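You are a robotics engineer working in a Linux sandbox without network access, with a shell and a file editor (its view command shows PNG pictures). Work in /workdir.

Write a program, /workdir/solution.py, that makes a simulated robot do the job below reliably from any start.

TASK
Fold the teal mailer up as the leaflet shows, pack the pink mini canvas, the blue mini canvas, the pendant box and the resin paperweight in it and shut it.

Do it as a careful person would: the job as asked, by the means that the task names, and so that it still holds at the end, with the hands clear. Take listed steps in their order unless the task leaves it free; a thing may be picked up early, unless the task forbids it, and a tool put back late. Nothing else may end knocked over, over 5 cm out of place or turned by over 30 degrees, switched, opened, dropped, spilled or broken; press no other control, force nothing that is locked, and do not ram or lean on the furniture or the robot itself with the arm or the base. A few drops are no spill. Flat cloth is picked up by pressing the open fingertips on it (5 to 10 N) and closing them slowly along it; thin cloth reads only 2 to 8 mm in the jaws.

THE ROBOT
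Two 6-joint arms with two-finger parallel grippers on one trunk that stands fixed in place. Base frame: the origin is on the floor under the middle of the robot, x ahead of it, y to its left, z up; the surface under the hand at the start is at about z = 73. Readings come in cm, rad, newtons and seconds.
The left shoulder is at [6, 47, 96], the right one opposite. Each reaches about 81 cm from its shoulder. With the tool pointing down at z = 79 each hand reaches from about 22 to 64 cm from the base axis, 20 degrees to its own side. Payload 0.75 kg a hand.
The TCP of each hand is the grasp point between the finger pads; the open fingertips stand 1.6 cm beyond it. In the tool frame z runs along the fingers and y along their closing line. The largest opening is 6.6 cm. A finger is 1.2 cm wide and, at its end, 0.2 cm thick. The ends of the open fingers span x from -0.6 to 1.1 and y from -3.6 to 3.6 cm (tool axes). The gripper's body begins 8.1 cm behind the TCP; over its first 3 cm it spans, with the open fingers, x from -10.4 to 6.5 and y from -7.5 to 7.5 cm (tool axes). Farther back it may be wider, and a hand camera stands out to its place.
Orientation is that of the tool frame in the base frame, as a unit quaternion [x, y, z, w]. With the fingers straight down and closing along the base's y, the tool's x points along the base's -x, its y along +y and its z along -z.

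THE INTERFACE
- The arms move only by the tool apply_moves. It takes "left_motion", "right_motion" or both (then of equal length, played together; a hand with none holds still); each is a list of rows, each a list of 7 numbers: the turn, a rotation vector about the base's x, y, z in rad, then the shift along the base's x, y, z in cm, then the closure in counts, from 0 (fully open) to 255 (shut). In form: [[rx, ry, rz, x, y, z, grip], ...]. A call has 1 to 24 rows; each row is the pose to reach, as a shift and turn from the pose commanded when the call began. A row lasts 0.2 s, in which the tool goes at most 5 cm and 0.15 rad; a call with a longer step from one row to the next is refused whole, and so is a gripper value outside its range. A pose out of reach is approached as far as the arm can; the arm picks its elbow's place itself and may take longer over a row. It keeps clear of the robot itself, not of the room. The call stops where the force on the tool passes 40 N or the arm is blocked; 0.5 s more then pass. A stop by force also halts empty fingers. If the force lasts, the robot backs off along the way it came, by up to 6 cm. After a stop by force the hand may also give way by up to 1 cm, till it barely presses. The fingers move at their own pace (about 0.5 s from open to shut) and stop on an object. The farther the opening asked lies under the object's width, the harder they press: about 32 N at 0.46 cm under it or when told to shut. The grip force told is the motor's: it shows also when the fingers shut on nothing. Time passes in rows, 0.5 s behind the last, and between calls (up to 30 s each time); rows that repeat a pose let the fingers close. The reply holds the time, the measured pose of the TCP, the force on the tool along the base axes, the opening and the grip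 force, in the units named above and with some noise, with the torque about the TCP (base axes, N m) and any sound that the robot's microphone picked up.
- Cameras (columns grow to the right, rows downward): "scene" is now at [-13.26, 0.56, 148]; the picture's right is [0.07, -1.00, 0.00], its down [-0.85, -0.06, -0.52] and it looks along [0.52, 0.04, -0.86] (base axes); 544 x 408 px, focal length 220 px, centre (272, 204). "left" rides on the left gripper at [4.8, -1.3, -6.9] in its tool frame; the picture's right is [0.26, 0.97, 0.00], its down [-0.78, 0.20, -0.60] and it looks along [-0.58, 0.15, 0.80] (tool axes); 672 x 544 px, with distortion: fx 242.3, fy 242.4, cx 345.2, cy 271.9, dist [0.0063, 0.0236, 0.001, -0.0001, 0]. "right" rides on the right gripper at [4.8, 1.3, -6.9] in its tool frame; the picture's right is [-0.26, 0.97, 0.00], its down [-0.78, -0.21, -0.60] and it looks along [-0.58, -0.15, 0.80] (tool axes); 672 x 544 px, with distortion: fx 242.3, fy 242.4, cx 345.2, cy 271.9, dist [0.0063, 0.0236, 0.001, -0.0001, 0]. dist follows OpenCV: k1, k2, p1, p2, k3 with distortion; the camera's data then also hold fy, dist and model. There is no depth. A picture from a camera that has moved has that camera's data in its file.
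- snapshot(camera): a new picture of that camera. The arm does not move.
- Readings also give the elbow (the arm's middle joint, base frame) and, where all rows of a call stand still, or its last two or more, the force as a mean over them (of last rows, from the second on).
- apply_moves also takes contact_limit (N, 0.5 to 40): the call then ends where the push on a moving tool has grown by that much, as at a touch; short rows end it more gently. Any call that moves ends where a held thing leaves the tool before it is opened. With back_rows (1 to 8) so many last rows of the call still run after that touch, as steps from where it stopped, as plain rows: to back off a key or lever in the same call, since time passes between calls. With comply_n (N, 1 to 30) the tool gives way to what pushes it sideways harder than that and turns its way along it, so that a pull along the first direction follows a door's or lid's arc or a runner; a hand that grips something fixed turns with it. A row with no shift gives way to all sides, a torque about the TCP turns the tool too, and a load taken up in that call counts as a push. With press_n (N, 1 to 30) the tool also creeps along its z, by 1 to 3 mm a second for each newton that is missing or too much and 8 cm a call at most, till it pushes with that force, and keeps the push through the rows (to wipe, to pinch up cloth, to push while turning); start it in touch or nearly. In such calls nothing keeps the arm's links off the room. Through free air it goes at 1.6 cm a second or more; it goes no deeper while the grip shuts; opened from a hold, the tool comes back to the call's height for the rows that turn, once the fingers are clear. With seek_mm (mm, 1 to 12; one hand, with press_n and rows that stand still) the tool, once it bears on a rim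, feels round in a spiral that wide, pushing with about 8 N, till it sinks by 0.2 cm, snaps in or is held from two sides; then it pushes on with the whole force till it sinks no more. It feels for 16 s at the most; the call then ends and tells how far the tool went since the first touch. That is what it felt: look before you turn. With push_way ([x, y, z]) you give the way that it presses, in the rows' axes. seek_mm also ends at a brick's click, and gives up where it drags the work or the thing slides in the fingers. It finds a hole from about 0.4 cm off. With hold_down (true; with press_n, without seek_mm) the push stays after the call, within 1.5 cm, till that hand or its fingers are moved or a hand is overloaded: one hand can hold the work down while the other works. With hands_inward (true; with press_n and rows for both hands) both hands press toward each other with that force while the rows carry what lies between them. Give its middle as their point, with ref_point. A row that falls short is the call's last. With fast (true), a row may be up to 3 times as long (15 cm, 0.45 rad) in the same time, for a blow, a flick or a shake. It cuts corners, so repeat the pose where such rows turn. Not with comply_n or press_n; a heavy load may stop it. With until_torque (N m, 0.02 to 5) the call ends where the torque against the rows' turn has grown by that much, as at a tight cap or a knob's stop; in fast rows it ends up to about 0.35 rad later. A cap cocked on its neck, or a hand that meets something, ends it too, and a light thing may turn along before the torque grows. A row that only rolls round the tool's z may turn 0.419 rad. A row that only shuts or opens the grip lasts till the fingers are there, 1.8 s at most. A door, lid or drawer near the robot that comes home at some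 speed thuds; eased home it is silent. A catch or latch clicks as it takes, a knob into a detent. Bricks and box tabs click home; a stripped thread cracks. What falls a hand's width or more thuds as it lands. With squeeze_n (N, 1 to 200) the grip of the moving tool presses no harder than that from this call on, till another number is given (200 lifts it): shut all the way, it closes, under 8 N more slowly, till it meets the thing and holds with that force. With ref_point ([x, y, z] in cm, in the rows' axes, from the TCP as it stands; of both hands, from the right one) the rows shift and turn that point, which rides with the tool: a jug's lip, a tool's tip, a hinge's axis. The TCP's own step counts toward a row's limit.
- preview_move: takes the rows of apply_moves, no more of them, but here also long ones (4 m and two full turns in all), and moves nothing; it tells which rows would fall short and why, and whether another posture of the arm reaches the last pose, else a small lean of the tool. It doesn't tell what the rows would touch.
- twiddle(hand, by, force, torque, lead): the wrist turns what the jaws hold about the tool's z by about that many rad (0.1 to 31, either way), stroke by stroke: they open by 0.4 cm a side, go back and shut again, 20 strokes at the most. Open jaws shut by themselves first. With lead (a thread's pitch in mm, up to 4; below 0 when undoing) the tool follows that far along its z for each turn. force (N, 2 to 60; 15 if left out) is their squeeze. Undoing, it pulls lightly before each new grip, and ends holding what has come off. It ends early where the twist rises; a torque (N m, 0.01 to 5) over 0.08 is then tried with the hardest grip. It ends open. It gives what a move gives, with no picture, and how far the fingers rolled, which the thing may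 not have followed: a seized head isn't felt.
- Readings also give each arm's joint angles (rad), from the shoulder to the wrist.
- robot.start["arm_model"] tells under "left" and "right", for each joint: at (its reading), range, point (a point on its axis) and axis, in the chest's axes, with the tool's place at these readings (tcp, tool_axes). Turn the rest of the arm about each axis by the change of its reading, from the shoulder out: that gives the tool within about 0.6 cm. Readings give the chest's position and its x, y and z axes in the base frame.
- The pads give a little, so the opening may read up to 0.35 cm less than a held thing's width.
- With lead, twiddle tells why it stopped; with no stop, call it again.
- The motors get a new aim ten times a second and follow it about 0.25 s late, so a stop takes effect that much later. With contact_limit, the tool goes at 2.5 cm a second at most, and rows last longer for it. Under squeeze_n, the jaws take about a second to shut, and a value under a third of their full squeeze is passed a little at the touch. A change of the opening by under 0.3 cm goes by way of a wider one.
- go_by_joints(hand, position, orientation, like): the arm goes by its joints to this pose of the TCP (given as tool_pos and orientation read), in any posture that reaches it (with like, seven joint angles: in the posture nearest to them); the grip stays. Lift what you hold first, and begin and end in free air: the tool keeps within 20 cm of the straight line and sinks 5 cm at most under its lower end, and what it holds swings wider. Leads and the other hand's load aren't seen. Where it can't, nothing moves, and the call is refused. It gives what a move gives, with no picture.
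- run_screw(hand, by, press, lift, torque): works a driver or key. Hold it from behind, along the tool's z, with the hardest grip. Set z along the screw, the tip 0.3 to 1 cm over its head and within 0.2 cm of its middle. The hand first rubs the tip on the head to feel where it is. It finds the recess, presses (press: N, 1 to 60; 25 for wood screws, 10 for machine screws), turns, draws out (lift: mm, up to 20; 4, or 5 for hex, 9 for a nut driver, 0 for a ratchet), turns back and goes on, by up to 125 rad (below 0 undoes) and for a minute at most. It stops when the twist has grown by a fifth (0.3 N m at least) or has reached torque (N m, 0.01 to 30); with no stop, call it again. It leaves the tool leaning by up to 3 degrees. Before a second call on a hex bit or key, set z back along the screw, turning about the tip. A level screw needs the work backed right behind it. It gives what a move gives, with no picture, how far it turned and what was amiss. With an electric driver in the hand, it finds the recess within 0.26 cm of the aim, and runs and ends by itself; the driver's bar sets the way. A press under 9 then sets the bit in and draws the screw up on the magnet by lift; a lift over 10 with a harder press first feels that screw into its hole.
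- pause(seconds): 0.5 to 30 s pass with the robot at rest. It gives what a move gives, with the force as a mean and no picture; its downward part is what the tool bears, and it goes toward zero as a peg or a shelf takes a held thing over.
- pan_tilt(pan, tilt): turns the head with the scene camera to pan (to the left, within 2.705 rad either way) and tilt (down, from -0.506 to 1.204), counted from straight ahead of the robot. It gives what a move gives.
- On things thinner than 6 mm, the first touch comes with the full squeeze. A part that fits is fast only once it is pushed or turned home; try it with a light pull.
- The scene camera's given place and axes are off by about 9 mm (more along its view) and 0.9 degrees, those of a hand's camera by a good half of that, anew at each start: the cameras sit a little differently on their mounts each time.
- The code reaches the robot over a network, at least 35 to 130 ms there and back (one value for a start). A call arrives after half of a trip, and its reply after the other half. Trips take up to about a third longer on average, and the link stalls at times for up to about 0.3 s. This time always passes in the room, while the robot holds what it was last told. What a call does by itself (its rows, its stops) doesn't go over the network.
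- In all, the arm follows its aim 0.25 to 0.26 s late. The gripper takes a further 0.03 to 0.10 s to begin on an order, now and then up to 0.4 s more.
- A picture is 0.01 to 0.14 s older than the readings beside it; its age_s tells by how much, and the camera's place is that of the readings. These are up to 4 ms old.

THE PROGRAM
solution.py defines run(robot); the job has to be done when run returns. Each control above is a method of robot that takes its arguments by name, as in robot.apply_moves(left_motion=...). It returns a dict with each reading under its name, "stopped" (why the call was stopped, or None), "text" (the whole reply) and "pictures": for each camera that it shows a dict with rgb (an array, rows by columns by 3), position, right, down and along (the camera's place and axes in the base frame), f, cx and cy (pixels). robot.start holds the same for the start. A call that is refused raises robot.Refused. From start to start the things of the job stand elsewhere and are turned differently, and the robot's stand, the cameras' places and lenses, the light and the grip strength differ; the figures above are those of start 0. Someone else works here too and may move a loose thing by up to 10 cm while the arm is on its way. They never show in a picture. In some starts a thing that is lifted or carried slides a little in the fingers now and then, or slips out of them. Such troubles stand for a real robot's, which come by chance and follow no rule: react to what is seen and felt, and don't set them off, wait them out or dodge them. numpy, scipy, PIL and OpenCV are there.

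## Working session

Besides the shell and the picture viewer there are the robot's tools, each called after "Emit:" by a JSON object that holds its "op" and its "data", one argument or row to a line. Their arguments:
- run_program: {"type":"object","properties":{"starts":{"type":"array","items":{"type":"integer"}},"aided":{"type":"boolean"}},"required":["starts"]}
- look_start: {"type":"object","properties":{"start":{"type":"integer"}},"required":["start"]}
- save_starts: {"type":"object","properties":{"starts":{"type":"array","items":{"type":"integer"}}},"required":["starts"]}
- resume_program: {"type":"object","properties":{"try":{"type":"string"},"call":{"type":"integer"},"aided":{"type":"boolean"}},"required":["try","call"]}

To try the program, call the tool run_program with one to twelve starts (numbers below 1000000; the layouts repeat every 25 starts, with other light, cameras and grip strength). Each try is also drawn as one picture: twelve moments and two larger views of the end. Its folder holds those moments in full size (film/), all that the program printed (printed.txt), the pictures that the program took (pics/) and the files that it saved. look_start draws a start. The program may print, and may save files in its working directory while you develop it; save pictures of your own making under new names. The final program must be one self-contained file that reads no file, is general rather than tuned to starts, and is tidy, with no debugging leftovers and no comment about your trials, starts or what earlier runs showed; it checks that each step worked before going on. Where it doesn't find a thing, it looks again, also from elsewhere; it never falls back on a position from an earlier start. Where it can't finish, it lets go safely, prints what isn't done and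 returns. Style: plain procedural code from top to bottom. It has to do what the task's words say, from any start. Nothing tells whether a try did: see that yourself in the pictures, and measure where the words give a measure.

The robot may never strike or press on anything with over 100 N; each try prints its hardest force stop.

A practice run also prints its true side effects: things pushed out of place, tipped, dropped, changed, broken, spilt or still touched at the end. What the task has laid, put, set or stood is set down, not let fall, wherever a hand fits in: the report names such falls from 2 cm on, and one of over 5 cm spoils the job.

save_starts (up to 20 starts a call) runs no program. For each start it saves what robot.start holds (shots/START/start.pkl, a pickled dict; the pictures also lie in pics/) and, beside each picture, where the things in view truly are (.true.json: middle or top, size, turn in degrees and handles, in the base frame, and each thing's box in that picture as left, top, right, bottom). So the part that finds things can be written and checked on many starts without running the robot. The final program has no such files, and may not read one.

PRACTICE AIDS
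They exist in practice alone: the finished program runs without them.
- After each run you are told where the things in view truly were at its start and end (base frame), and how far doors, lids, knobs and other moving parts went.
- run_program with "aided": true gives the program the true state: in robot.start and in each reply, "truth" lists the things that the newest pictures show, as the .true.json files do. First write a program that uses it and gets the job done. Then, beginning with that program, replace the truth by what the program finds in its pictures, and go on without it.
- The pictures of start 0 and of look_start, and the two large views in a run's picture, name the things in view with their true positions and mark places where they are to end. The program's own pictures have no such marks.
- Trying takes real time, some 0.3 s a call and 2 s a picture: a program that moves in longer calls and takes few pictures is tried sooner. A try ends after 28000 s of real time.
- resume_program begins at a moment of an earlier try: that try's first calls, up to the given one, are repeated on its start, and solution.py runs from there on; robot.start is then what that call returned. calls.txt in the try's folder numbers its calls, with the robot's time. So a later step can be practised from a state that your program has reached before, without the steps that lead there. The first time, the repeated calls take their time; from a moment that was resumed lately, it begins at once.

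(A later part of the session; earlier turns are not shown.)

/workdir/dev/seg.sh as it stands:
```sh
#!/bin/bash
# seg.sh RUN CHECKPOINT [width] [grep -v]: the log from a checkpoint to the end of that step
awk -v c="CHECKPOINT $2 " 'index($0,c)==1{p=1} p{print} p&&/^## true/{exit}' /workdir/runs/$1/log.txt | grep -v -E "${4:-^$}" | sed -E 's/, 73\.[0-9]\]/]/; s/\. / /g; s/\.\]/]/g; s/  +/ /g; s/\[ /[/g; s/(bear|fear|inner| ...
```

```bash
cd /workdir/dev; for n in 25 27 36 40 41 43 44 47 48; do echo == $n; ./seg.sh 087_start$n shut_lid0 200 | grep -E "look[0-9]|follows|lined_up<|shut_lid<|settle<shut" | tail -n +3 | head -8 | sed -E 's/(inner|outer|top|[fb]ear)[LR][0-9]+ ?//g; s/<shut_lid//; s/<close_mailer//' | cut -c1-150; done; cat lk.py
```

```text
== 25
676 look80 l ok 123/128 err [-0.45 -0.27] 1.1 lid0(1) tuck52(54) tw[0.3 -1.7 0.5] sh[0 -0 0.3] 0.2s
 677 t1264 settle l [0 6.9 19.6] e0.1 F[17 2 0] w3.89 | [43.5, 34.9] y-27 t0 back86 front90 tuck54 wingL86 wingR86
 679 t1271 follows l [0 0.4 13.7] e7.5 F[-9 0 -1] w5.08 | [43.5, 34.9] y-27 t0 back91 front90 lid24 tuck98 wingL86 wingR86
684 look81 l ok 158/178 err [1.03 -0.79] -1.8 lid11(10) tw[-3.3 4 3.3] sh[-0 0 -0.4] 2.4s
685 look82 l ok 198/216 err [1 -0.83] -1.9 lid11(10) tuck59(59) tw[-0.2 0.2 0.2] sh[0 0 -0] 0.4s
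== 27
691 look80 l ok 109/125 err [-0.2 -0.55] 0.8 lid1(1) tuck46(48) tw[1.6 1.8 -1 ] sh[-0 0 -0.3] 0.2s
 692 t1319 settle l [-0 7.2 19.9] e0.2 F[3 0 6] w3.48 | [44.8, 35.9] y-31 t0 back86 front87 tuck48 wingL86 wingR84
 693 t1320 settle l [-0 7.3 19.7] e0.1 F[1 1 4] w3.48 | [44.8, 35.9] y-31 t0 back86 front87 tuck48 wingL86 wingR84
 695 t1329 follows l [-0.2 -2.1 10.1] e0.5 F[-0 0 5] w4.48 | [45.0, 36.1] y-31 t0 back91 front87 lid49 tuck105 wingL88 wingR88
696 look81 l ok 69/106 err [-0.62 0.13] 0.2 lid50(49) tuck104(103) tw[-2 1.3 0.2] sh[0 -0 0.2] 1.6s
 697 t1332 lined_up l [0.1 -2 9.8] e0.1 F[1 -4 7] w4.64 | [45.7, 37.8] y-33 t0 back91 front87 lid60 tuck82 wingL88 wingR88
698 look82 l ok 67/103 err [-2.19 -1.02] 2.2 lid57(60) tuck107(82) tw[3.2 -1 -0.2] sh[0 -0 -0.6] 1.6s
 699 t1335 lined_up l [-0.1 -1.9 9.9] e0.2 F[12 -5 -4] w4.58 | [45.6, 38.7] y-34 t0 back91 front87 lid55 tuck74 wingL88 wingR88
== 36
658 look80 l ok 107/112 err [-0.22 -0.6 ] 1.8 lid0(1) tuck52(53) tw[1.4 -0.9 0.2] sh[0 -0 0.2] 0.1s
 659 t1237 settle l [-0.1 7.7 19.4] e0.1 F[19 3 -0] w3.80 | [43.8, 34.4] y-29 t0 back84 front88 tuck53 wingL86 wingR86
 661 t1247 follows l [-0.3 -2 10.2] e0.6 F[1 -1 6] w4.26 | [43.9, 34.9] y-29 t0 back91 front88 lid55 tuck103 wingL88 wingR88
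662 look81 l ok 74/105 err [0.1 -0.39] 0.5 lid54(55) tuck101(100) tw[0.2 1.9 -0.2] sh[-0 -0 0.4] 0.2s
 663 t1248 lined_up l [0.1 -2.2 9.9] e0.2 F[11 -8 -2] w4.60 | [45.0, 35.9] y-29 t0 back91 front88 lid60 tuck90 wingL88 wingR88
664 look82 l ok 57/93 err [-0.84 -0.96] 0.3 lid58(60) tuck106(90) tw[1.4 0.2 -0 ] sh[-0 -0 -0.3] 2.0s
 665 t1251 lined_up l [-0.1 -2 9.7] e0.1 F[-1 0 -7] w4.58 | [45.3, 37.0] y-30 t0 back91 front88 lid59 tuck80 wingL88 wingR88
666 look83 l ok 52/92 err [-1.57 -1.51] 1.3 lid55(59) tuck108(80) tw[3.2 -0.5 -0.1] sh[0 -0 -0.6] 1.9s
== 40
510 look66 l ok 115/127 err [-0.42 0.01] 0.1 lid0(1) tuck52(53) tw[0.9 -0.1 -0.2] sh[0 -0 0.3] 0.2s
 511 t1054 settle l [0 6.7 19.7] e0.2 F[17 2 0] w3.79 | [43.4, 35.8] y-26 t0 back86 tuck53 wingL85 wingR85
 512 t1055 settle l [-0 6.8 19.4] e0.1 F[9 -0 4] w3.79 | [43.4, 35.8] y-26 t0 back86 tuck53 wingL85 wingR85
 514 t1063 follows l [-0.2 -2 10.1] e0.5 F[-2 0 -0] w4.94 | [43.3, 36.1] y-26 t0 back91 front91 lid50 tuck113 wingL88 wingR88
518 look67 l ok 134/174 err [0.66 -0.53] -2.0 lid27(23) tw[-4.1 -2.3 1.3] sh[-0 0 -0.3] 0.4s
519 look68 l ok 112/174 err [0.56 -0.74] -2.2 lid26(23) tuck56(63) tw[-0 0.6 0.1] sh[0 0 0] 2.3s
== 41
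642 look80 l ok 123/132 err [-0.26 -0.35] 1.0 lid1(1) tuck45(51) tw[0.8 -0.5 -0.1] sh[0 -0 -0] 0.2s
 643 t1174 settle l [0 7.8 19.8] e0.1 F[14 2 1] w3.59 | [43.7, 34.8] y-28 t0 back84 front86 tuck51 wingL86 wingR86
 645 t1184 follows l [-0.1 -2.2 10.4] e0.7 F[3 -2 6] w4.77 | [44.0, 35.5] y-28 t0 back91 front86 lid53 tuck92 wingL88 wingR88
646 look81 l ok 84/107 err [-0.91 -0.58] 1.1 lid52(53) tuck96(89) tw[0.5 1.1 -0.1] sh[0 -0 -0] 0.2s
 647 t1186 lined_up l [-0 -2 10] e0.2 F[12 -9 -4] w4.62 | [44.4, 36.8] y-29 t0 back91 front86 lid58 tuck82 wingL88 wingR88
648 look82 l ok 66/98 err [-1.35 -1.31] 0.6 lid55(58) tuck105(82) tw[2.5 0.2 -0.1] sh[0 -0 -0.5] 2.1s
 649 t1189 lined_up l [0 -1.9 9.8] e0.1 F[12 -7 -3] w4.58 | [44.6, 37.6] y-30 t0 back91 front86 lid57 tuck77 wingL88 wingR88
650 look83 l ok 70/109 err [-1.34 -1.75] 0.9 lid54(57) tuck110(77) tw[2.5 -0.1 -0.2] sh[-0 -0 -0.5] 1.9s
== 43
793 look85 l ok 92/123 err [0.78 -0.68] 0.9 lid1(0) tuck45(46) tw[-1 0.8 -0.4] sh[-0 0 -0.5] 0.2s
 794 t1476 settle l [-0.1 7.6 19.7] e0.2 F[-16 -1 -1] w3.67 | [45.0, 34.9] y-33 t0 back84 tuck46 wingL86 wingR84
 795 t1476 settle l [-0 7.6 19.8] e0.1 F[-20 -1 -3] w3.67 | [45.0, 34.9] y-33 t0 back84 tuck46 wingL86 wingR84
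 797 t1486 follows l [-0.2 -2 10.1] e0.5 F[3 0 8] w4.86 | [45.1, 34.4] y-35 t0 back91 front85 lid45 tuck109 wingL88 wingR88
798 look86 l ok 83/101 err [-0.32 0.51] 2.7 lid46(46) tuck112(112) tw[-1.1 -0.8 -0.2] sh[0 -0 0.1] 0.3s
 799 t1488 lined_up l [0 -2.1 9.8] e0.1 F[5 -4 7] w4.54 | [44.6, 35.2] y-36 t0 back91 front85 lid55 tuck107 wingL88 wingR88
800 look87 l ok 74/94 err [-0.34 0.43] 3.4 lid56(55) tuck107(107) tw[-0.4 -0.7 -0.2] sh[0 -0 0.1] 0.2s
 801 t1490 lined_up l [0.1 -2.1 10.2] e0.5 F[8 -5 1] w4.90 | [44.6, 36.4] y-36 t0 back91 front85 lid53 tuck95 wingL88 wingR88
== 44
640 look77 l ok 157/172 err [-0.11 -0.46] 0.1 tuck42(44) lid2(0) tw[2 2.2 -1.4] sh[-0 0 -0.4] 0.2s
 642 t1169 shut_lid l [0.1 7.9 21.1] e0.2 F[3 1 6] w3.25 | [43.4, 34.4] y-27 t0 back86 tuck44 wingL86 wingR84
643 look78 l ok 109/124 err [-0.11 -0.55] 0.4 tuck42(44) lid1(0) tw[1.9 1.6 -0.9] sh[0 0 -0.4] 0.2s
 644 t1170 settle l [0.1 7.6 20.1] e0.2 F[8 1 4] w3.25 | [43.4, 34.4] y-27 t0 back86 tuck44 wingL86 wingR84
 645 t1171 settle l [0 7.6 19.8] e0.2 F[14 2 1] w3.25 | [43.4, 34.4] y-27 t0 back86 tuck44 wingL86 wingR84
 647 t1180 follows l [-0.1 -1.8 10.8] e1.8 F[-3 -1 -1] w4.95 | [43.4, 34.4] y-28 t0 back91 front85 lid42 tuck105 wingL87 wingR87
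651 look79 l ok 130/180 err [-1.12 0.43] 1.8 lid10(19) tw[1 -6.8 -1.6] sh[0 -0 0.6] 2.0s
652 look80 l ok 155/185 err [-1.01 0.25] 1.8 lid21(19) tuck58(58) tw[0.2 0.4 -0.3] sh[-0 0 -0] 0.4s
== 47
619 look70 l ok 112/118 err [0.01 -0.48] 1.0 lid0(1) tuck44(46) tw[-0.4 0.9 -0.5] sh[0 0 -0.3] 0.2s
 620 t1137 settle l [-0 6.8 20 ] e0.1 F[19 2 -1] w3.38 | [43.6, 33.7] y-30 t0 back87 tuck46 wingL86 wingR85
 622 t1146 follows l [-0.2 -2 9.9] e0.4 F[4 -3 8] w4.93 | [43.8, 33.9] y-32 t0 back91 front88 lid52 tuck97 wingL88 wingR88
623 look71 l ok 86/93 err [-0.36 0.31] 2.2 lid52(52) tuck98(97) tw[-0.9 -0.1 -0.3] sh[0 -0 0.1] 0.4s
 624 t1147 lined_up l [0 -2.2 9.8] e0.1 F[0 -3 8] w4.62 | [44.2, 35.3] y-32 t0 back91 front88 lid59 tuck86 wingL88 wingR88
625 look72 l ok 65/102 err [-1.48 -0.57] 2.0 lid57(59) tuck107(86) tw[2.6 -0.6 -0.1] sh[0 -0 -0.5] 1.7s
 626 t1150 lined_up l [-0.1 -1.8 9.8] e0.3 F[12 -7 -5] w4.56 | [44.0, 36.6] y-33 t0 back91 front88 lid58 tuck75 wingL88 wingR88
627 look73 l ok 75/84 err [-1.05 0.26] 2.1 lid56(58) tuck79(74) tw[-0.2 0.2 0 ] sh[-0 -0 0] 2.0s
== 48
710 look74 l ok 113/116 err [-0.44 -0.44] 0.3 lid1(1) tuck52(53) tw[0.4 -1.3 0.4] sh[0 -0 0.1] 0.2s
 711 t1370 settle l [0 7.5 19.5] e0.1 F[17 2 -0] w3.80 | [43.5, 34.7] y-28 t0 back85 front88 tuck53 wingL86 wingR86
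 713 t1379 follows l [-0.2 -2.2 9.9] e0.4 F[1 -1 8] w4.69 | [43.5, 34.8] y-28 t0 back91 front88 lid56 tuck100 wingL88 wingR88
714 look75 l ok 64/99 err [0.12 -0.04] -0.3 lid56(56) tuck100(100) tw[0.3 0.9 -0.1] sh[-0 -0 0.1] 1.5s
 715 t1382 lined_up l [-0.1 -2.1 10 ] e0.3 F[11 -9 -0] w4.66 | [44.2, 35.6] y-27 t0 back91 front88 lid56 tuck96 wingL88 wingR88
716 look76 l ok 83/91 err [0.12 -0.12] -1.1 lid56(56) tuck96(96) tw[-0.1 0.5 0.2] sh[-0 -0 0] 0.2s
 717 t1383 lined_up l [0 -1.9 9.6] e0.2 F[-11 4 5] w4.64 | [45.4, 36.8] y-27 t0 back91 front88 lid60 tuck88 wingL88 wingR88
718 look77 l ok 64/97 err [-1.02 -0.82] -0.9 lid58(61) tuck108(87) tw[2.5 -0.1 0 ] sh[-0 -0 -0.5] 1.5s
import sys
from v import *
ims=[]
for f in sys.argv[2:]:
    r,n=f.split(':'); d=pickle.load(open(glob.glob(f'/workdir/runs/{r}*/look{int(n):03d}.pkl')[0],'rb'))
    ims.append(draw(d['pic'],d['cam'],d['angles'],float(sys.argv[1]),True))
tile(ims,2 if len(ims)!=3 and len(ims)<5 else 3)
```

```bash
cd /workdir/dev; f(){ sed -E 's/(inner|outer|top|[fb]ear)[LR][0-9]+ ?//g; s/<shut_lid//; s/<close_mailer//' | cut -c1-220; }; for n in 25 40 44; do echo == $n; ./seg.sh 087_start$n shut_lid0 260 | grep -E -A4 "STOP|TEXT" | head -5 | f; done; grep -h STOP ../runs/087_start*/log.txt | awk '{$1="";$2="";print}' | sed -E 's/[0-9.]+/N/g' | sort | uniq -c | sort -rn | head; echo; ./seg.sh 087_start29 fold_wing_L0 200 | tail -12 | f
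```

```text
== 25
 STOP 679 stopped in row 3 (left hand): the held thing left the tool; the commanded pose is now the measured one
 679 t1271 follows l [0 0.4 13.7] e7.5 F[-9 0 -1] w5.08 | [43.5, 34.9] y-27 t0 back91 front90 lid24 tuck98 wingL86 wingR86
 680 t1272 lift_off l [-0 0.4 14.9] e0.2 F[-1 -1 -7] w6.59 | [43.5, 34.9] y-27 t0 back91 front90 lid21 tuck81 wingL86 wingR86
 681 t1273 lift_off l [0.1 0.5 22.7] e0.3 F[0 1 -8] w6.59 | [43.4, 34.8] y-27 t0 back91 front90 lid10 tuck59 wingL86 wingR86
> 681 lid_is_shut -1
== 40
 STOP 514 stopped in row 9 (left hand): the held thing left the tool; the commanded pose is now the measured one
 514 t1063 follows l [-0.2 -2 10.1] e0.5 F[-2 0 -0] w4.94 | [43.3, 36.1] y-26 t0 back91 front91 lid50 tuck113 wingL88 wingR88
 515 t1064 lift_off l [-0.3 -1.9 11.3] e0.2 F[-1 -0 -6] w6.60 | [43.2, 36.1] y-26 t0 back91 front91 lid36 tuck86 wingL86 wingR86
 516 t1066 lift_off l [-0.1 -1.8 19.3] e0.2 F[-1 0 -8] w6.60 | [42.8, 35.3] y-25 t0 back91 front91 lid23 tuck63 wingL85 wingR86
> 516 lid_is_shut -1
== 44
 STOP 647 stopped in row 12 (left hand): the held thing left the tool; the commanded pose is now the measured one
 647 t1180 follows l [-0.1 -1.8 10.8] e1.8 F[-3 -1 -1] w4.95 | [43.4, 34.4] y-28 t0 back91 front85 lid42 tuck105 wingL87 wingR87
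 648 t1181 lift_off l [-0.1 -1.5 12.2] e0.4 F[-1 1 -9] w6.58 | [43.4, 34.4] y-28 t0 back91 front85 lid30 tuck58 wingL86 wingR84
 649 t1182 lift_off l [0 -1.7 20 ] e0.3 F[-1 1 -8] w6.55 | [43.0, 33.6] y-29 t0 back91 front85 lid19 tuck58 wingL86 wingR84
> 649 lid_is_shut -1
    154   stopped in row N (left hand): the force on the tool passed its limit at N N (the readings are from after the stop); the commanded
     13   stopped in row N (left hand): the held thing left the tool; the commanded pose is now the measured one
      3   stopped in row N (left hand): the force on the tool passed its limit at N N (the readings are from after the stop); the commande

 516 t1042 unpinch<crease_flap l [-8.3 4.6 13.5] e0.7 F[9 -6 -6] w4.03 | [42.7, 25.0] y-79 t0 front86 lid-6 wingL86 wingR86
 517 t1043 crease_flap<fold_wing l [-7.4 -0.6 17.4] e0.6 F[9 -7 -6] w4.03 | [42.7, 25.0] y-79 t0 front86 wingL86 wingR86
< 517 crease_flap_wingL -> True t1043 wall1784 M[44.36 25.05] -88 
 518 t1044 unpin<fold_wing r [7.5 -2.1 7.8] e0.8 F[6 10 -9] w0.00 | [42.5, 24.7] y-79 t0 front86 wingL86 wingR86
 519 t1047 unpin<fold_wing r [19.9 -8.9 15.3] e1.2 F[-1 1 -7] w0.00 | [42.5, 24.7] y-79 t0 back84 lid-6 wingL86
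 520 t1052 travel<park r [69.5 -16.8 30 ] e1.7 F[13 1 4] w0.00 | [42.5, 24.7] y-79 t0 back84 front86 lid-6 wingL86 wingR86
 521 t1053 travel<fold_wing l [-7.4 -0.9 29.7] e0.3 F[0 1 -8] w4.03 | [42.5, 24.7] y-79 t0 back84 front86 lid-6 wingL86 wingR86
 joints 522 left [34 7 0 87 -1 86 36] -> [34 7 0 88 -1 85 35] t 1052.8 1056.4
 523 t1057 travel<fold_wing l [-0.5 -5.3 24.8] e0.7 F[-11 6 -2] w4.03 | [42.5, 24.7] y-79 t0 back84 front86 lid-6 wingL86 wingR86
524 look66 l ok 122/185 err [0.15 0.56] -1.9 wingL54(86) lid-7(-6) tw[-0.2 -0.6 1.7] sh[0 -0 -0.2] 2.1s
## 524 fold_wing_L -> False t1057 wall1799 M[42.65 25.26] -81 back84 front87 lid-7 wingL54 wingR85
```

```bash
cd /workdir/dev; wc -l p_*.py dbg.py; cat p_shut.py
```

```text
   73 p_arm.py
   63 p_finger.py
   32 p_head.py
   84 p_item.py
   81 p_item2.py
  210 p_look.py
   43 p_main.py
  244 p_model.py
  135 p_move.py
  352 p_ops.py
  189 p_pack.py
   64 p_see.py
  167 p_shut.py
  206 p_side.py
  127 dbg.py
 2070 total


# ---------------------------------------------------------------- the wings, the tuck flap and the lid
GENTLY = {'touching': True, 'step': 1.2, 'turn': 0.07}


def on_rim(height, back=0.0, dive=19):
    """The right tool's pose with its shut fingers over the top of the right wall, reaching straight out from the shoulder."""
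    point = (S['mailer'] @ [9.5, -3, 6.3 + height, 1])[:3]
    out = unit((point - S['shift']['right'] - S['chain']['right']['points'][0]) * (1, 1, 0))
    turn = frame(out * cosine(dive) - UP * sine(dive), np.cross(UP, out)) @ S['twist']['right']
    return pose(turn, point - back * out - turn @ [1.2, 0, -0.2])


def pin_down():
    """Holds the mailer down by its right wall with the right hand. Tells whether the hand bears on it."""
    if not (travel('right', on_rim(9, 14, 55), TABLE + 14, grip=255) and move('right', on_rim(4, 6))):
        return False
    look('right', None, 0.1, 1.5)
    move('right', on_rim(2))
    settle('right', on_rim(2))
    move('right', on_rim(-3), step=1, touching=True)
    return true_pose('right')[2, 3] - aim_of('right')[2, 3] > 1.6


def unpin():
    move('right', on_rim(2), touching=True)
    rebase('right')
    move('right', on_rim(4, 6), on_rim(9, 14, 55))


def on_card(name, spot, slant, s, angle, back=0.0):
    """The tool's pose with its tips at a spot of a panel that is folded by this angle. The fingers come from the blank's lid end, slanted toward its x."""
    turns, shifts = fold({**S['angles'], name: angle})
    k, out = NAMES.index(name), np.array([sine(slant), cosine(slant), 0])
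    return at(turns[k] @ (np.array([*spot, 0]) + back * out) + shifts[k], turns[k] @ frame(-out, s * UP), tip_of())


def crease_flap(name, spot, slants, peak, rest, seconds):
    """Pinches a flap of the lid, bends it to the peak, holds it there and eases it back. Tells whether it was held all the way."""
    def way(s, slant):
        start = angle_of(name)
        return [on_card(name, spot, slant, s, start, 6)] + [on_card(name, spot, slant, s, a) for a in np.linspace(start, peak, 5)]

    def bent(start, end):
        return [on_card(name, spot, slant, s, a) for a, in stepwise([[start], [end]])]

    s, slant = min([(s, slant) for s in (1, -1) for slant in slants], key=lambda c: strain('left', way(*c)))
    if not come_to(lambda: way(s, slant), {name: 6, 'lid': 4}):
        return False
    start = angle_of(name)
    move('left', on_card(name, spot, slant, s, start, 4), on_card(name, spot, slant, s, start), grip=counts(4.5))
    held = pinch('left', on_card(name, spot, slant, s, start))
    if held:
        move('left', *bent(start, peak), touching=True, turn=0.09)
        held = has_card('left') and apart(true_pose('left'), on_card(name, spot, slant, s, peak)) < 4
        wait(seconds)
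        move('left', *bent(peak, rest), touching=True, turn=0.09)
        S['angles'][name] = rest
    unpinch('left')
    move('left', on_card(name, spot, slant, s, angle_of(name), 7))
    return held


def fold_wing(side):
    """Bends a wing of the lid inward while the other hand holds the mailer."""
    name = 'wing' + side
    if not station(*((39, 27, 97) if side == 'R' else (43, 25, -88)), 2):
        return False
    yaw = yaw_of(S['mailer'])
    if side == 'R':
        done = hold_lid('L') and crease_flap(name, (11.4, 18.6), [56], 150, 100, 24)
        leave_lid()
    else:
        done = pin_down() and crease_flap(name, (-11.4, 18.6), [-60], 153, 100, 24)
        unpin()
    park('right')
    travel('left', overview(), TABLE + 17)
    S['angles'][name] = 84 if done else 48
    if not (see_mailer({name: 48, 'lid': 4}) and done and angle_of(name) > 72 and abs(wrap(yaw_of(S['mailer']) - yaw)) < 20):
        return False
    S['angles'][name] = 85
    return True


def fold_tuck():
    done = station(43, 33, -28) and crease_flap('tuck', (0, 25.7), [0, 15, -15], 112, 56, 0.5)
    return see_mailer({'tuck': 24, 'lid': 6}) and done and angle_of('tuck') > 30


def on_lid(back, lid, point, turn, tip):
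    """The tool's pose that puts a tip at a point, both point and turn being given as on the flat blank and riding with the lid."""
    turns, shifts = fold({'back': back, 'lid': lid})
    k = NAMES.index('lid')
    return at(turns[k] @ point + shifts[k], turns[k] @ turn, tip)


def cupping(s, back, lid, tuck, lean):
    """The pose and grip that put one fingertip on the lid's back and the other on the tuck flap's, the hand leaning toward the lid's back."""
    tip = np.array([0, 23.15 + 3.5 * cosine(tuck) + 0.14 * sine(tuck), 3.5 * sine(tuck) - 0.14 * cosine(tuck)])
    along, closing = np.array([0, -cosine(lean), sine(lean)]), np.array([0, sine(lean), cosine(lean)])
    opening = np.clip((tip[2] + 0.14) / closing[2] + np.interp(tuck, (70, 100), (1.2, 0)), 0, 6.6)
    return on_lid(back, lid, tip, frame(along, s * closing), tip_of(s, opening)), counts(opening)


def lined_up(way_point):
    """Looks at the lid half way down and corrects the hand's pose. Tells whether the lid has come along."""
    for tries in range(3):
        S['angles'].update(back=91, lid=52, tuck=110)
        if not look('left', {'lid': 18, 'tuck': 24}):
            break
        if apart(true_pose('left'), way_point()[0]) < 0.45 or (tries and angle_of('lid') < 44):
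            break
        rebase('left')
        play({'left': [way_point()]}, **GENTLY)
    return angle_of('lid') > 44


def lid_is_shut(s):
    S['angles'].update(back=90, lid=20, tuck=60)
    travel('left', at([0, -14, 16], frame([0, 1, -0.9], [s, 0, 0]), tip_of()), TABLE + 22)
    S['angles'].update(lid=90, tuck=90)
    if look('left', {'lid': 78}) and angle_of('lid') > 84:
        return True
    S['angles'].update(lid=min(angle_of('lid'), 55), tuck=50)
    see_mailer({'lid': 42, 'tuck': 24})
    return angle_of('lid') > 84


def shut_lid():
    """Holds the tuck flap bent in with one finger while the other brings the lid down, then presses the lid home."""
    half_way, down = (90, 54, 113, 42), [(90, 66, 115, 42), (90, 72, 107, 42)]

    def stops():
        back, lid, tuck = angle_of('back'), angle_of('lid'), angle_of('tuck')
        return [(back, lid, tuck - 10, 25), (back, lid, 80, 30), (back, min(lid + 8, 54), 108, 38), (90, np.clip(lid + 12, 24, 54), 109, 42), half_way]

    def poised(back):
        T = cupping(s, *stops()[0])[0]
        return shifted(T, -back * T[:3, 2])

    def on_top(lid, lean, opening):
        turn = frame([0, -cosine(lean), sine(lean)], s * np.array([0, sine(lean), cosine(lean)]))
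        return on_lid(90, lid, np.array([0, 19.1, -0.14]), turn, tip_of(-s, opening)), counts(opening)

    def follows(way):
        return play({'left': way}, **GENTLY) and apart(true_pose('left'), aim_of('left')) < 2

    if not station(43, 34, -26, 4):
        return False
    s = better_way_round(lambda s: [cupping(s, *stop)[0] for stop in stops() + down])
    if not come_to(lambda: [poised(5)] + [cupping(s, *stop)[0] for stop in stops() + down], {'tuck': 6, 'lid': 4}):
        return False
    move('left', poised(1.5), grip=cupping(s, *stops()[0])[1])
    look('left', {'tuck': 4, 'lid': 3}, 0.8)
    settle('left', poised(0.3), 0.15)
    if (follows([cupping(s, *stop) for stop in stops()[:1] + stepwise(stops(), 5)]) and lined_up(lambda: cupping(s, *half_way))
            and follows([cupping(s, *stop) for stop in stepwise([half_way] + down, 5)])):
        if play({'left': [on_top(*stop) for stop in stepwise([(72, 42, 4.8), (75, 56, 4.8), (78, 70, 5.6), (81, 80, 6.6), (96, 88, 6.6)], 4)]}, **GENTLY):
            wait(15)
    lift_off('left', 8, grip=0)
    return lid_is_shut(s)


def close_mailer():
    """Shuts the lid. If it sticks early twice, the left wing is taken to ride on its wall and is bent anew."""
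    return shut_lid() or shut_lid() or (angle_of('lid') < 28 and fold_wing('L') and shut_lid())
```

```bash
cd /workdir/dev; cat p_head.py p_arm.py p_move.py
```

```text
import cv2
import numpy as np
from scipy.spatial.transform import Rotation as Rot

HANDS = ('left', 'right')
UP = np.array([0.0, 0.0, 1.0])
S = {}


def unit(v):
    return np.array(v, float) / np.linalg.norm(v)


def turn_about(axis, degrees):
    return cv2.Rodrigues(unit(axis) * np.radians(degrees))[0]


def frame(along, closing):
    """A tool orientation with the fingers along one direction, closing as nearly as can be along another."""
    z = unit(along)
    y = unit(closing - z * (np.array(closing) @ z))
    return np.c_[np.cross(y, z), y, z]


def flat_pose(x, y, yaw):
    return pose(turn_about(UP, yaw), [x, y, TABLE])


def yaw_of(T):
    return np.degrees(np.arctan2(T[1, 0], T[0, 0]))


# ---------------------------------------------------------------- the arm's geometry
JOINTS = [0, 1, 3, 4, 5, 6]


def arm_chain(model, chest):
    """Joint readings, points, axes and limits, and the tool's pose at these readings, in the base frame."""
    u, _, vt = np.linalg.svd(np.array(model['tool_axes'], float).T)
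    axes = np.array(model['axis'], float)[JOINTS]
    return {'at': np.array(model['at'])[JOINTS], 'points': np.array(model['point'])[JOINTS] + chest,
            'axes': axes / np.linalg.norm(axes, axis=1)[:, None], 'range': np.array(model['range'])[JOINTS],
            'tool': pose(u @ vt, np.array(model['tcp']) + chest)}


def forward(chain, q):
    """The tool's pose at the joint angles q, and the joints' axes and points."""
    T, axes, points = np.eye(4), [], []
    for axis, point, angle in zip(chain['axes'], chain['points'], q - chain['at']):
        axes.append(T[:3, :3] @ axis)
        points.append(T[:3, :3] @ point + T[:3, 3])
        turn = cv2.Rodrigues(axis * angle)[0]
        T = T @ pose(turn, point - turn @ point)
    return T @ chain['tool'], np.array(axes), np.array(points)


def jacobian(T, axes, points):
    return np.r_[axes.T, np.cross(axes, T[:3, 3] - points).T]


def gap(goal, T):
    """The turn and the shift that take T to the goal."""
    return np.r_[Rot.from_matrix(goal[:3, :3] @ T[:3, :3].T).as_rotvec(), goal[:3, 3] - T[:3, 3]]


def inverse(chain, goal, q):
    """Joint angles near q for a pose, and by how many cm they miss it."""
    weight = np.array([20, 20, 20, 1, 1, 1.0])
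    for _ in range(40):
        T, axes, points = forward(chain, q)
        e, J = gap(goal, T) * weight, jacobian(T, axes, points) * weight[:, None]
        if np.linalg.norm(e) < 2e-3:
            break
        dq = np.linalg.solve(J.T @ J + 0.3 * np.eye(6), J.T @ e)
        q = np.clip(q + dq / max(1, np.abs(dq).max() / 0.3), chain['range'][:, 0], chain['range'][:, 1])
    return q, np.linalg.norm(e)


def postures_for(chain, goal):
    """The two elbow-up postures for a pose; the wrist bends one way in the first and the other way in the second."""
    wrist = goal[:3, 3] - 20 * goal[:3, 2] - chain['points'][0]
    free = {**chain, 'range': np.r_[chain['range'][:3], [(-9, 9)] * 3]}
    seed = np.array([-np.arctan2(wrist[1], wrist[0]), 0.2, 1.5, 0, 1.4, 0])
    for roll in (0, -2, 2):
        q, miss = inverse(free, goal, seed + [0, 0, 0, 0, 0, roll])
        if miss < 0.05:
            break
    both = [q, np.r_[q[:3], q[3] + np.pi, -q[4], q[5] + np.pi]]
    return [np.clip((p + np.pi) % (2 * np.pi) - np.pi, *chain['range'].T) for p in sorted(both, key=lambda p: -p[4])]


def follow(chain, q, poses):
    """How ill a way through these poses suits the arm when it starts in the posture q (under 1 is good)."""
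    T, worst = poses[0], 0
    for goal in poses:
        for T in between(T, goal, 8, 0.3):
            ahead, miss = inverse(chain, T, q)
            room = np.minimum(ahead - chain['range'][:, 0], chain['range'][:, 1] - ahead).min()
            stretch = np.linalg.norm(T[:3, 3] - 20 * T[:3, 2] - chain['points'][1])
            worst = max(worst, miss + 6 * max(0, 0.2 - room) + max(0, np.abs(ahead - q).max() - 0.6)
                        + 0.25 * max(0, 24 - stretch, stretch - 58.5) + 0.08 * abs(ahead[3]) + 0.03 * abs(ahead[5]))
            if worst > 6:
                return worst
            q = ahead
    return worst
# ---------------------------------------------------------------- moving the hands
def counts(opening):
    return int(np.clip(round(255 * (1 - opening / 6.6)), 0, 255))


def note(reply):
    if 'left_tool_pos' in reply:
        S['now'] = reply
        S['clicks'] += sum(line.count('click') for line in reply['text'].split('\n') if line.startswith('heard'))
    return reply


def read_pose(hand):
    return pose(Rot.from_quat(S['now'][hand + '_orientation']).as_matrix(), S['now'][hand + '_tool_pos'])


def true_pose(hand):
    """The reading, corrected by what the hand's camera has shown."""
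    T = read_pose(hand)
    return pose(T[:3, :3] @ S['twist'][hand], T[:3, 3] + S['shift'][hand])


def joints(hand):
    return np.array(S['now'][hand + '_joint angles'])[JOINTS]


def as_read(hand, T):
    """What the readings say when the tool truly is at T."""
    return pose(T[:3, :3] @ S['twist'][hand].T, T[:3, 3] - S['shift'][hand])


def between(T, goal, step, turn):
    g = gap(goal, T)
    n = int(max(np.linalg.norm(g[3:]) / step, np.linalg.norm(g[:3]) / turn)) + 1
    return [pose(cv2.Rodrigues(g[:3] * i / n)[0] @ T[:3, :3], T[:3, 3] + g[3:] * i / n) for i in range(1, n + 1)]


def rebase(hand):
    """Takes the hand's present miss as an error to be made up, not as a load."""
    S['aim'][hand] = inverse(S['chain'][hand], read_pose(hand), joints(hand))[0]


def commands_through(hand, way, step, turn, led):
    """The poses to command, a row apart, for a way of (pose, grip) points. Each joint may be led by its dead band."""
    chain, q, lead, band = S['chain'][hand], S['aim'][hand], S['lead'][hand], S['band'][hand]
    T = forward(chain, q)[0]
    last = forward(chain, q + lead)[0]
    out = [(last, S['grip'][hand])]
    for goal, grip in way:
        S['grip'][hand] = S['grip'][hand] if grip is None else grip
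        for T in between(T, as_read(hand, goal), step, turn):
            ahead = inverse(chain, T, q)[0]
            q, lead = ahead, np.clip(lead + 12 * led * (ahead - q), -band, band)
            lead = np.clip(q + lead, *chain['range'].T) - q
            out += [(C, S['grip'][hand]) for C in between(out[-1][0], forward(chain, q + lead)[0], 4.8, 0.145)]
    S['aim'][hand], S['lead'][hand] = q, lead
    return out


def play(ways, step=3.5, turn=0.125, touching=False, led=True, **options):
    """Takes one or both hands through their ways. A hand that is touching keeps its aim, so it presses but does not wind up."""
    plans = {hand: commands_through(hand, way, step, turn, led) for hand, way in ways.items()}
    count = max(len(plan) for plan in plans.values())
    plans = {hand: plan + plan[-1:] * (count - len(plan)) for hand, plan in plans.items()}
    for i in range(0, count - 1, 24):
        motions = {hand + '_motion': [[*map(float, gap(C, plan[i][0])), grip] for C, grip in plan[i + 1:i + 25]] for hand, plan in plans.items()}
        reply = note(S['robot'].apply_moves(**motions, **options))
        short = 'out of reach' in reply['text']
        if reply['stopped'] or short:
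            break
    for hand in HANDS:
        if reply['stopped'] or (short and hand in plans):
            S['lead'][hand] = np.zeros(6)
        if reply['stopped'] or (hand in plans and (short or not touching)):
            rebase(hand)
    return not (reply['stopped'] or short)


def move(hand, *goals, grip=None, **options):
    return play({hand: [(goal, grip) for goal in goals]}, **options)


def aim_of(hand):
    T = forward(S['chain'][hand], S['aim'][hand])[0]
    return pose(T[:3, :3] @ S['twist'][hand], T[:3, 3] + S['shift'][hand])


def settle(hand, goal, near=0.2, tries=2):
    """Corrects the hand's pose in free air till it is near the goal."""
    for _ in range(tries):
        g = gap(goal, true_pose(hand))
        if np.linalg.norm(g[3:]) < near and np.linalg.norm(g[:3]) < 0.12 * near:
            break
        move(hand, goal)
    return np.linalg.norm(gap(goal, true_pose(hand))[3:])


def shifted(T, by):
    return pose(T[:3, :3], T[:3, 3] + by)


def tip_of(finger=0, opening=6.6):
    """A fingertip in the tool frame: finger is -1 or 1 for one of them, 0 for the middle between them."""
    return np.array([0.36, finger * opening / 2, 1.64])


def at(point, turn, tip):
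    """The tool's pose that puts the tip at a point, both point and turn being given in the mailer frame."""
    return S['mailer'] @ pose(turn, np.array(point, float) - turn @ tip)


def where(hand, tip):
    """The tip's place in the mailer frame."""
    return (np.linalg.inv(S['mailer']) @ true_pose(hand) @ [*tip, 1])[:3]


def wait(seconds):
    note(S['robot'].pause(seconds=seconds))


def snapshot(camera):
    return note(S['robot'].snapshot(camera=camera))['pictures'][camera]


def begin(robot):
    S.update(robot=robot, now=robot.start, grip={h: 0 for h in HANDS}, twist={h: np.eye(3) for h in HANDS},
             shift={h: np.zeros(3) for h in HANDS}, angles={}, mount={}, usual={h: np.eye(3) for h in HANDS},
             looked={}, clicks=0)
    S['chain'] = {h: arm_chain(robot.start['arm_model'][h], np.array(robot.start['chest position'])) for h in HANDS}
    S.update(aim={}, lead={h: np.zeros(6) for h in HANDS}, band={h: np.radians([0.15, 1.15, 0.4, 0.2, 0.35, 0.15]) for h in HANDS})
    for hand in HANDS:
        rebase(hand)
        S['mount'][hand] = fit_mount(robot.start['pictures'][hand], nominal_mount(hand), robot.start[hand + '_grip_width'])[0]
```

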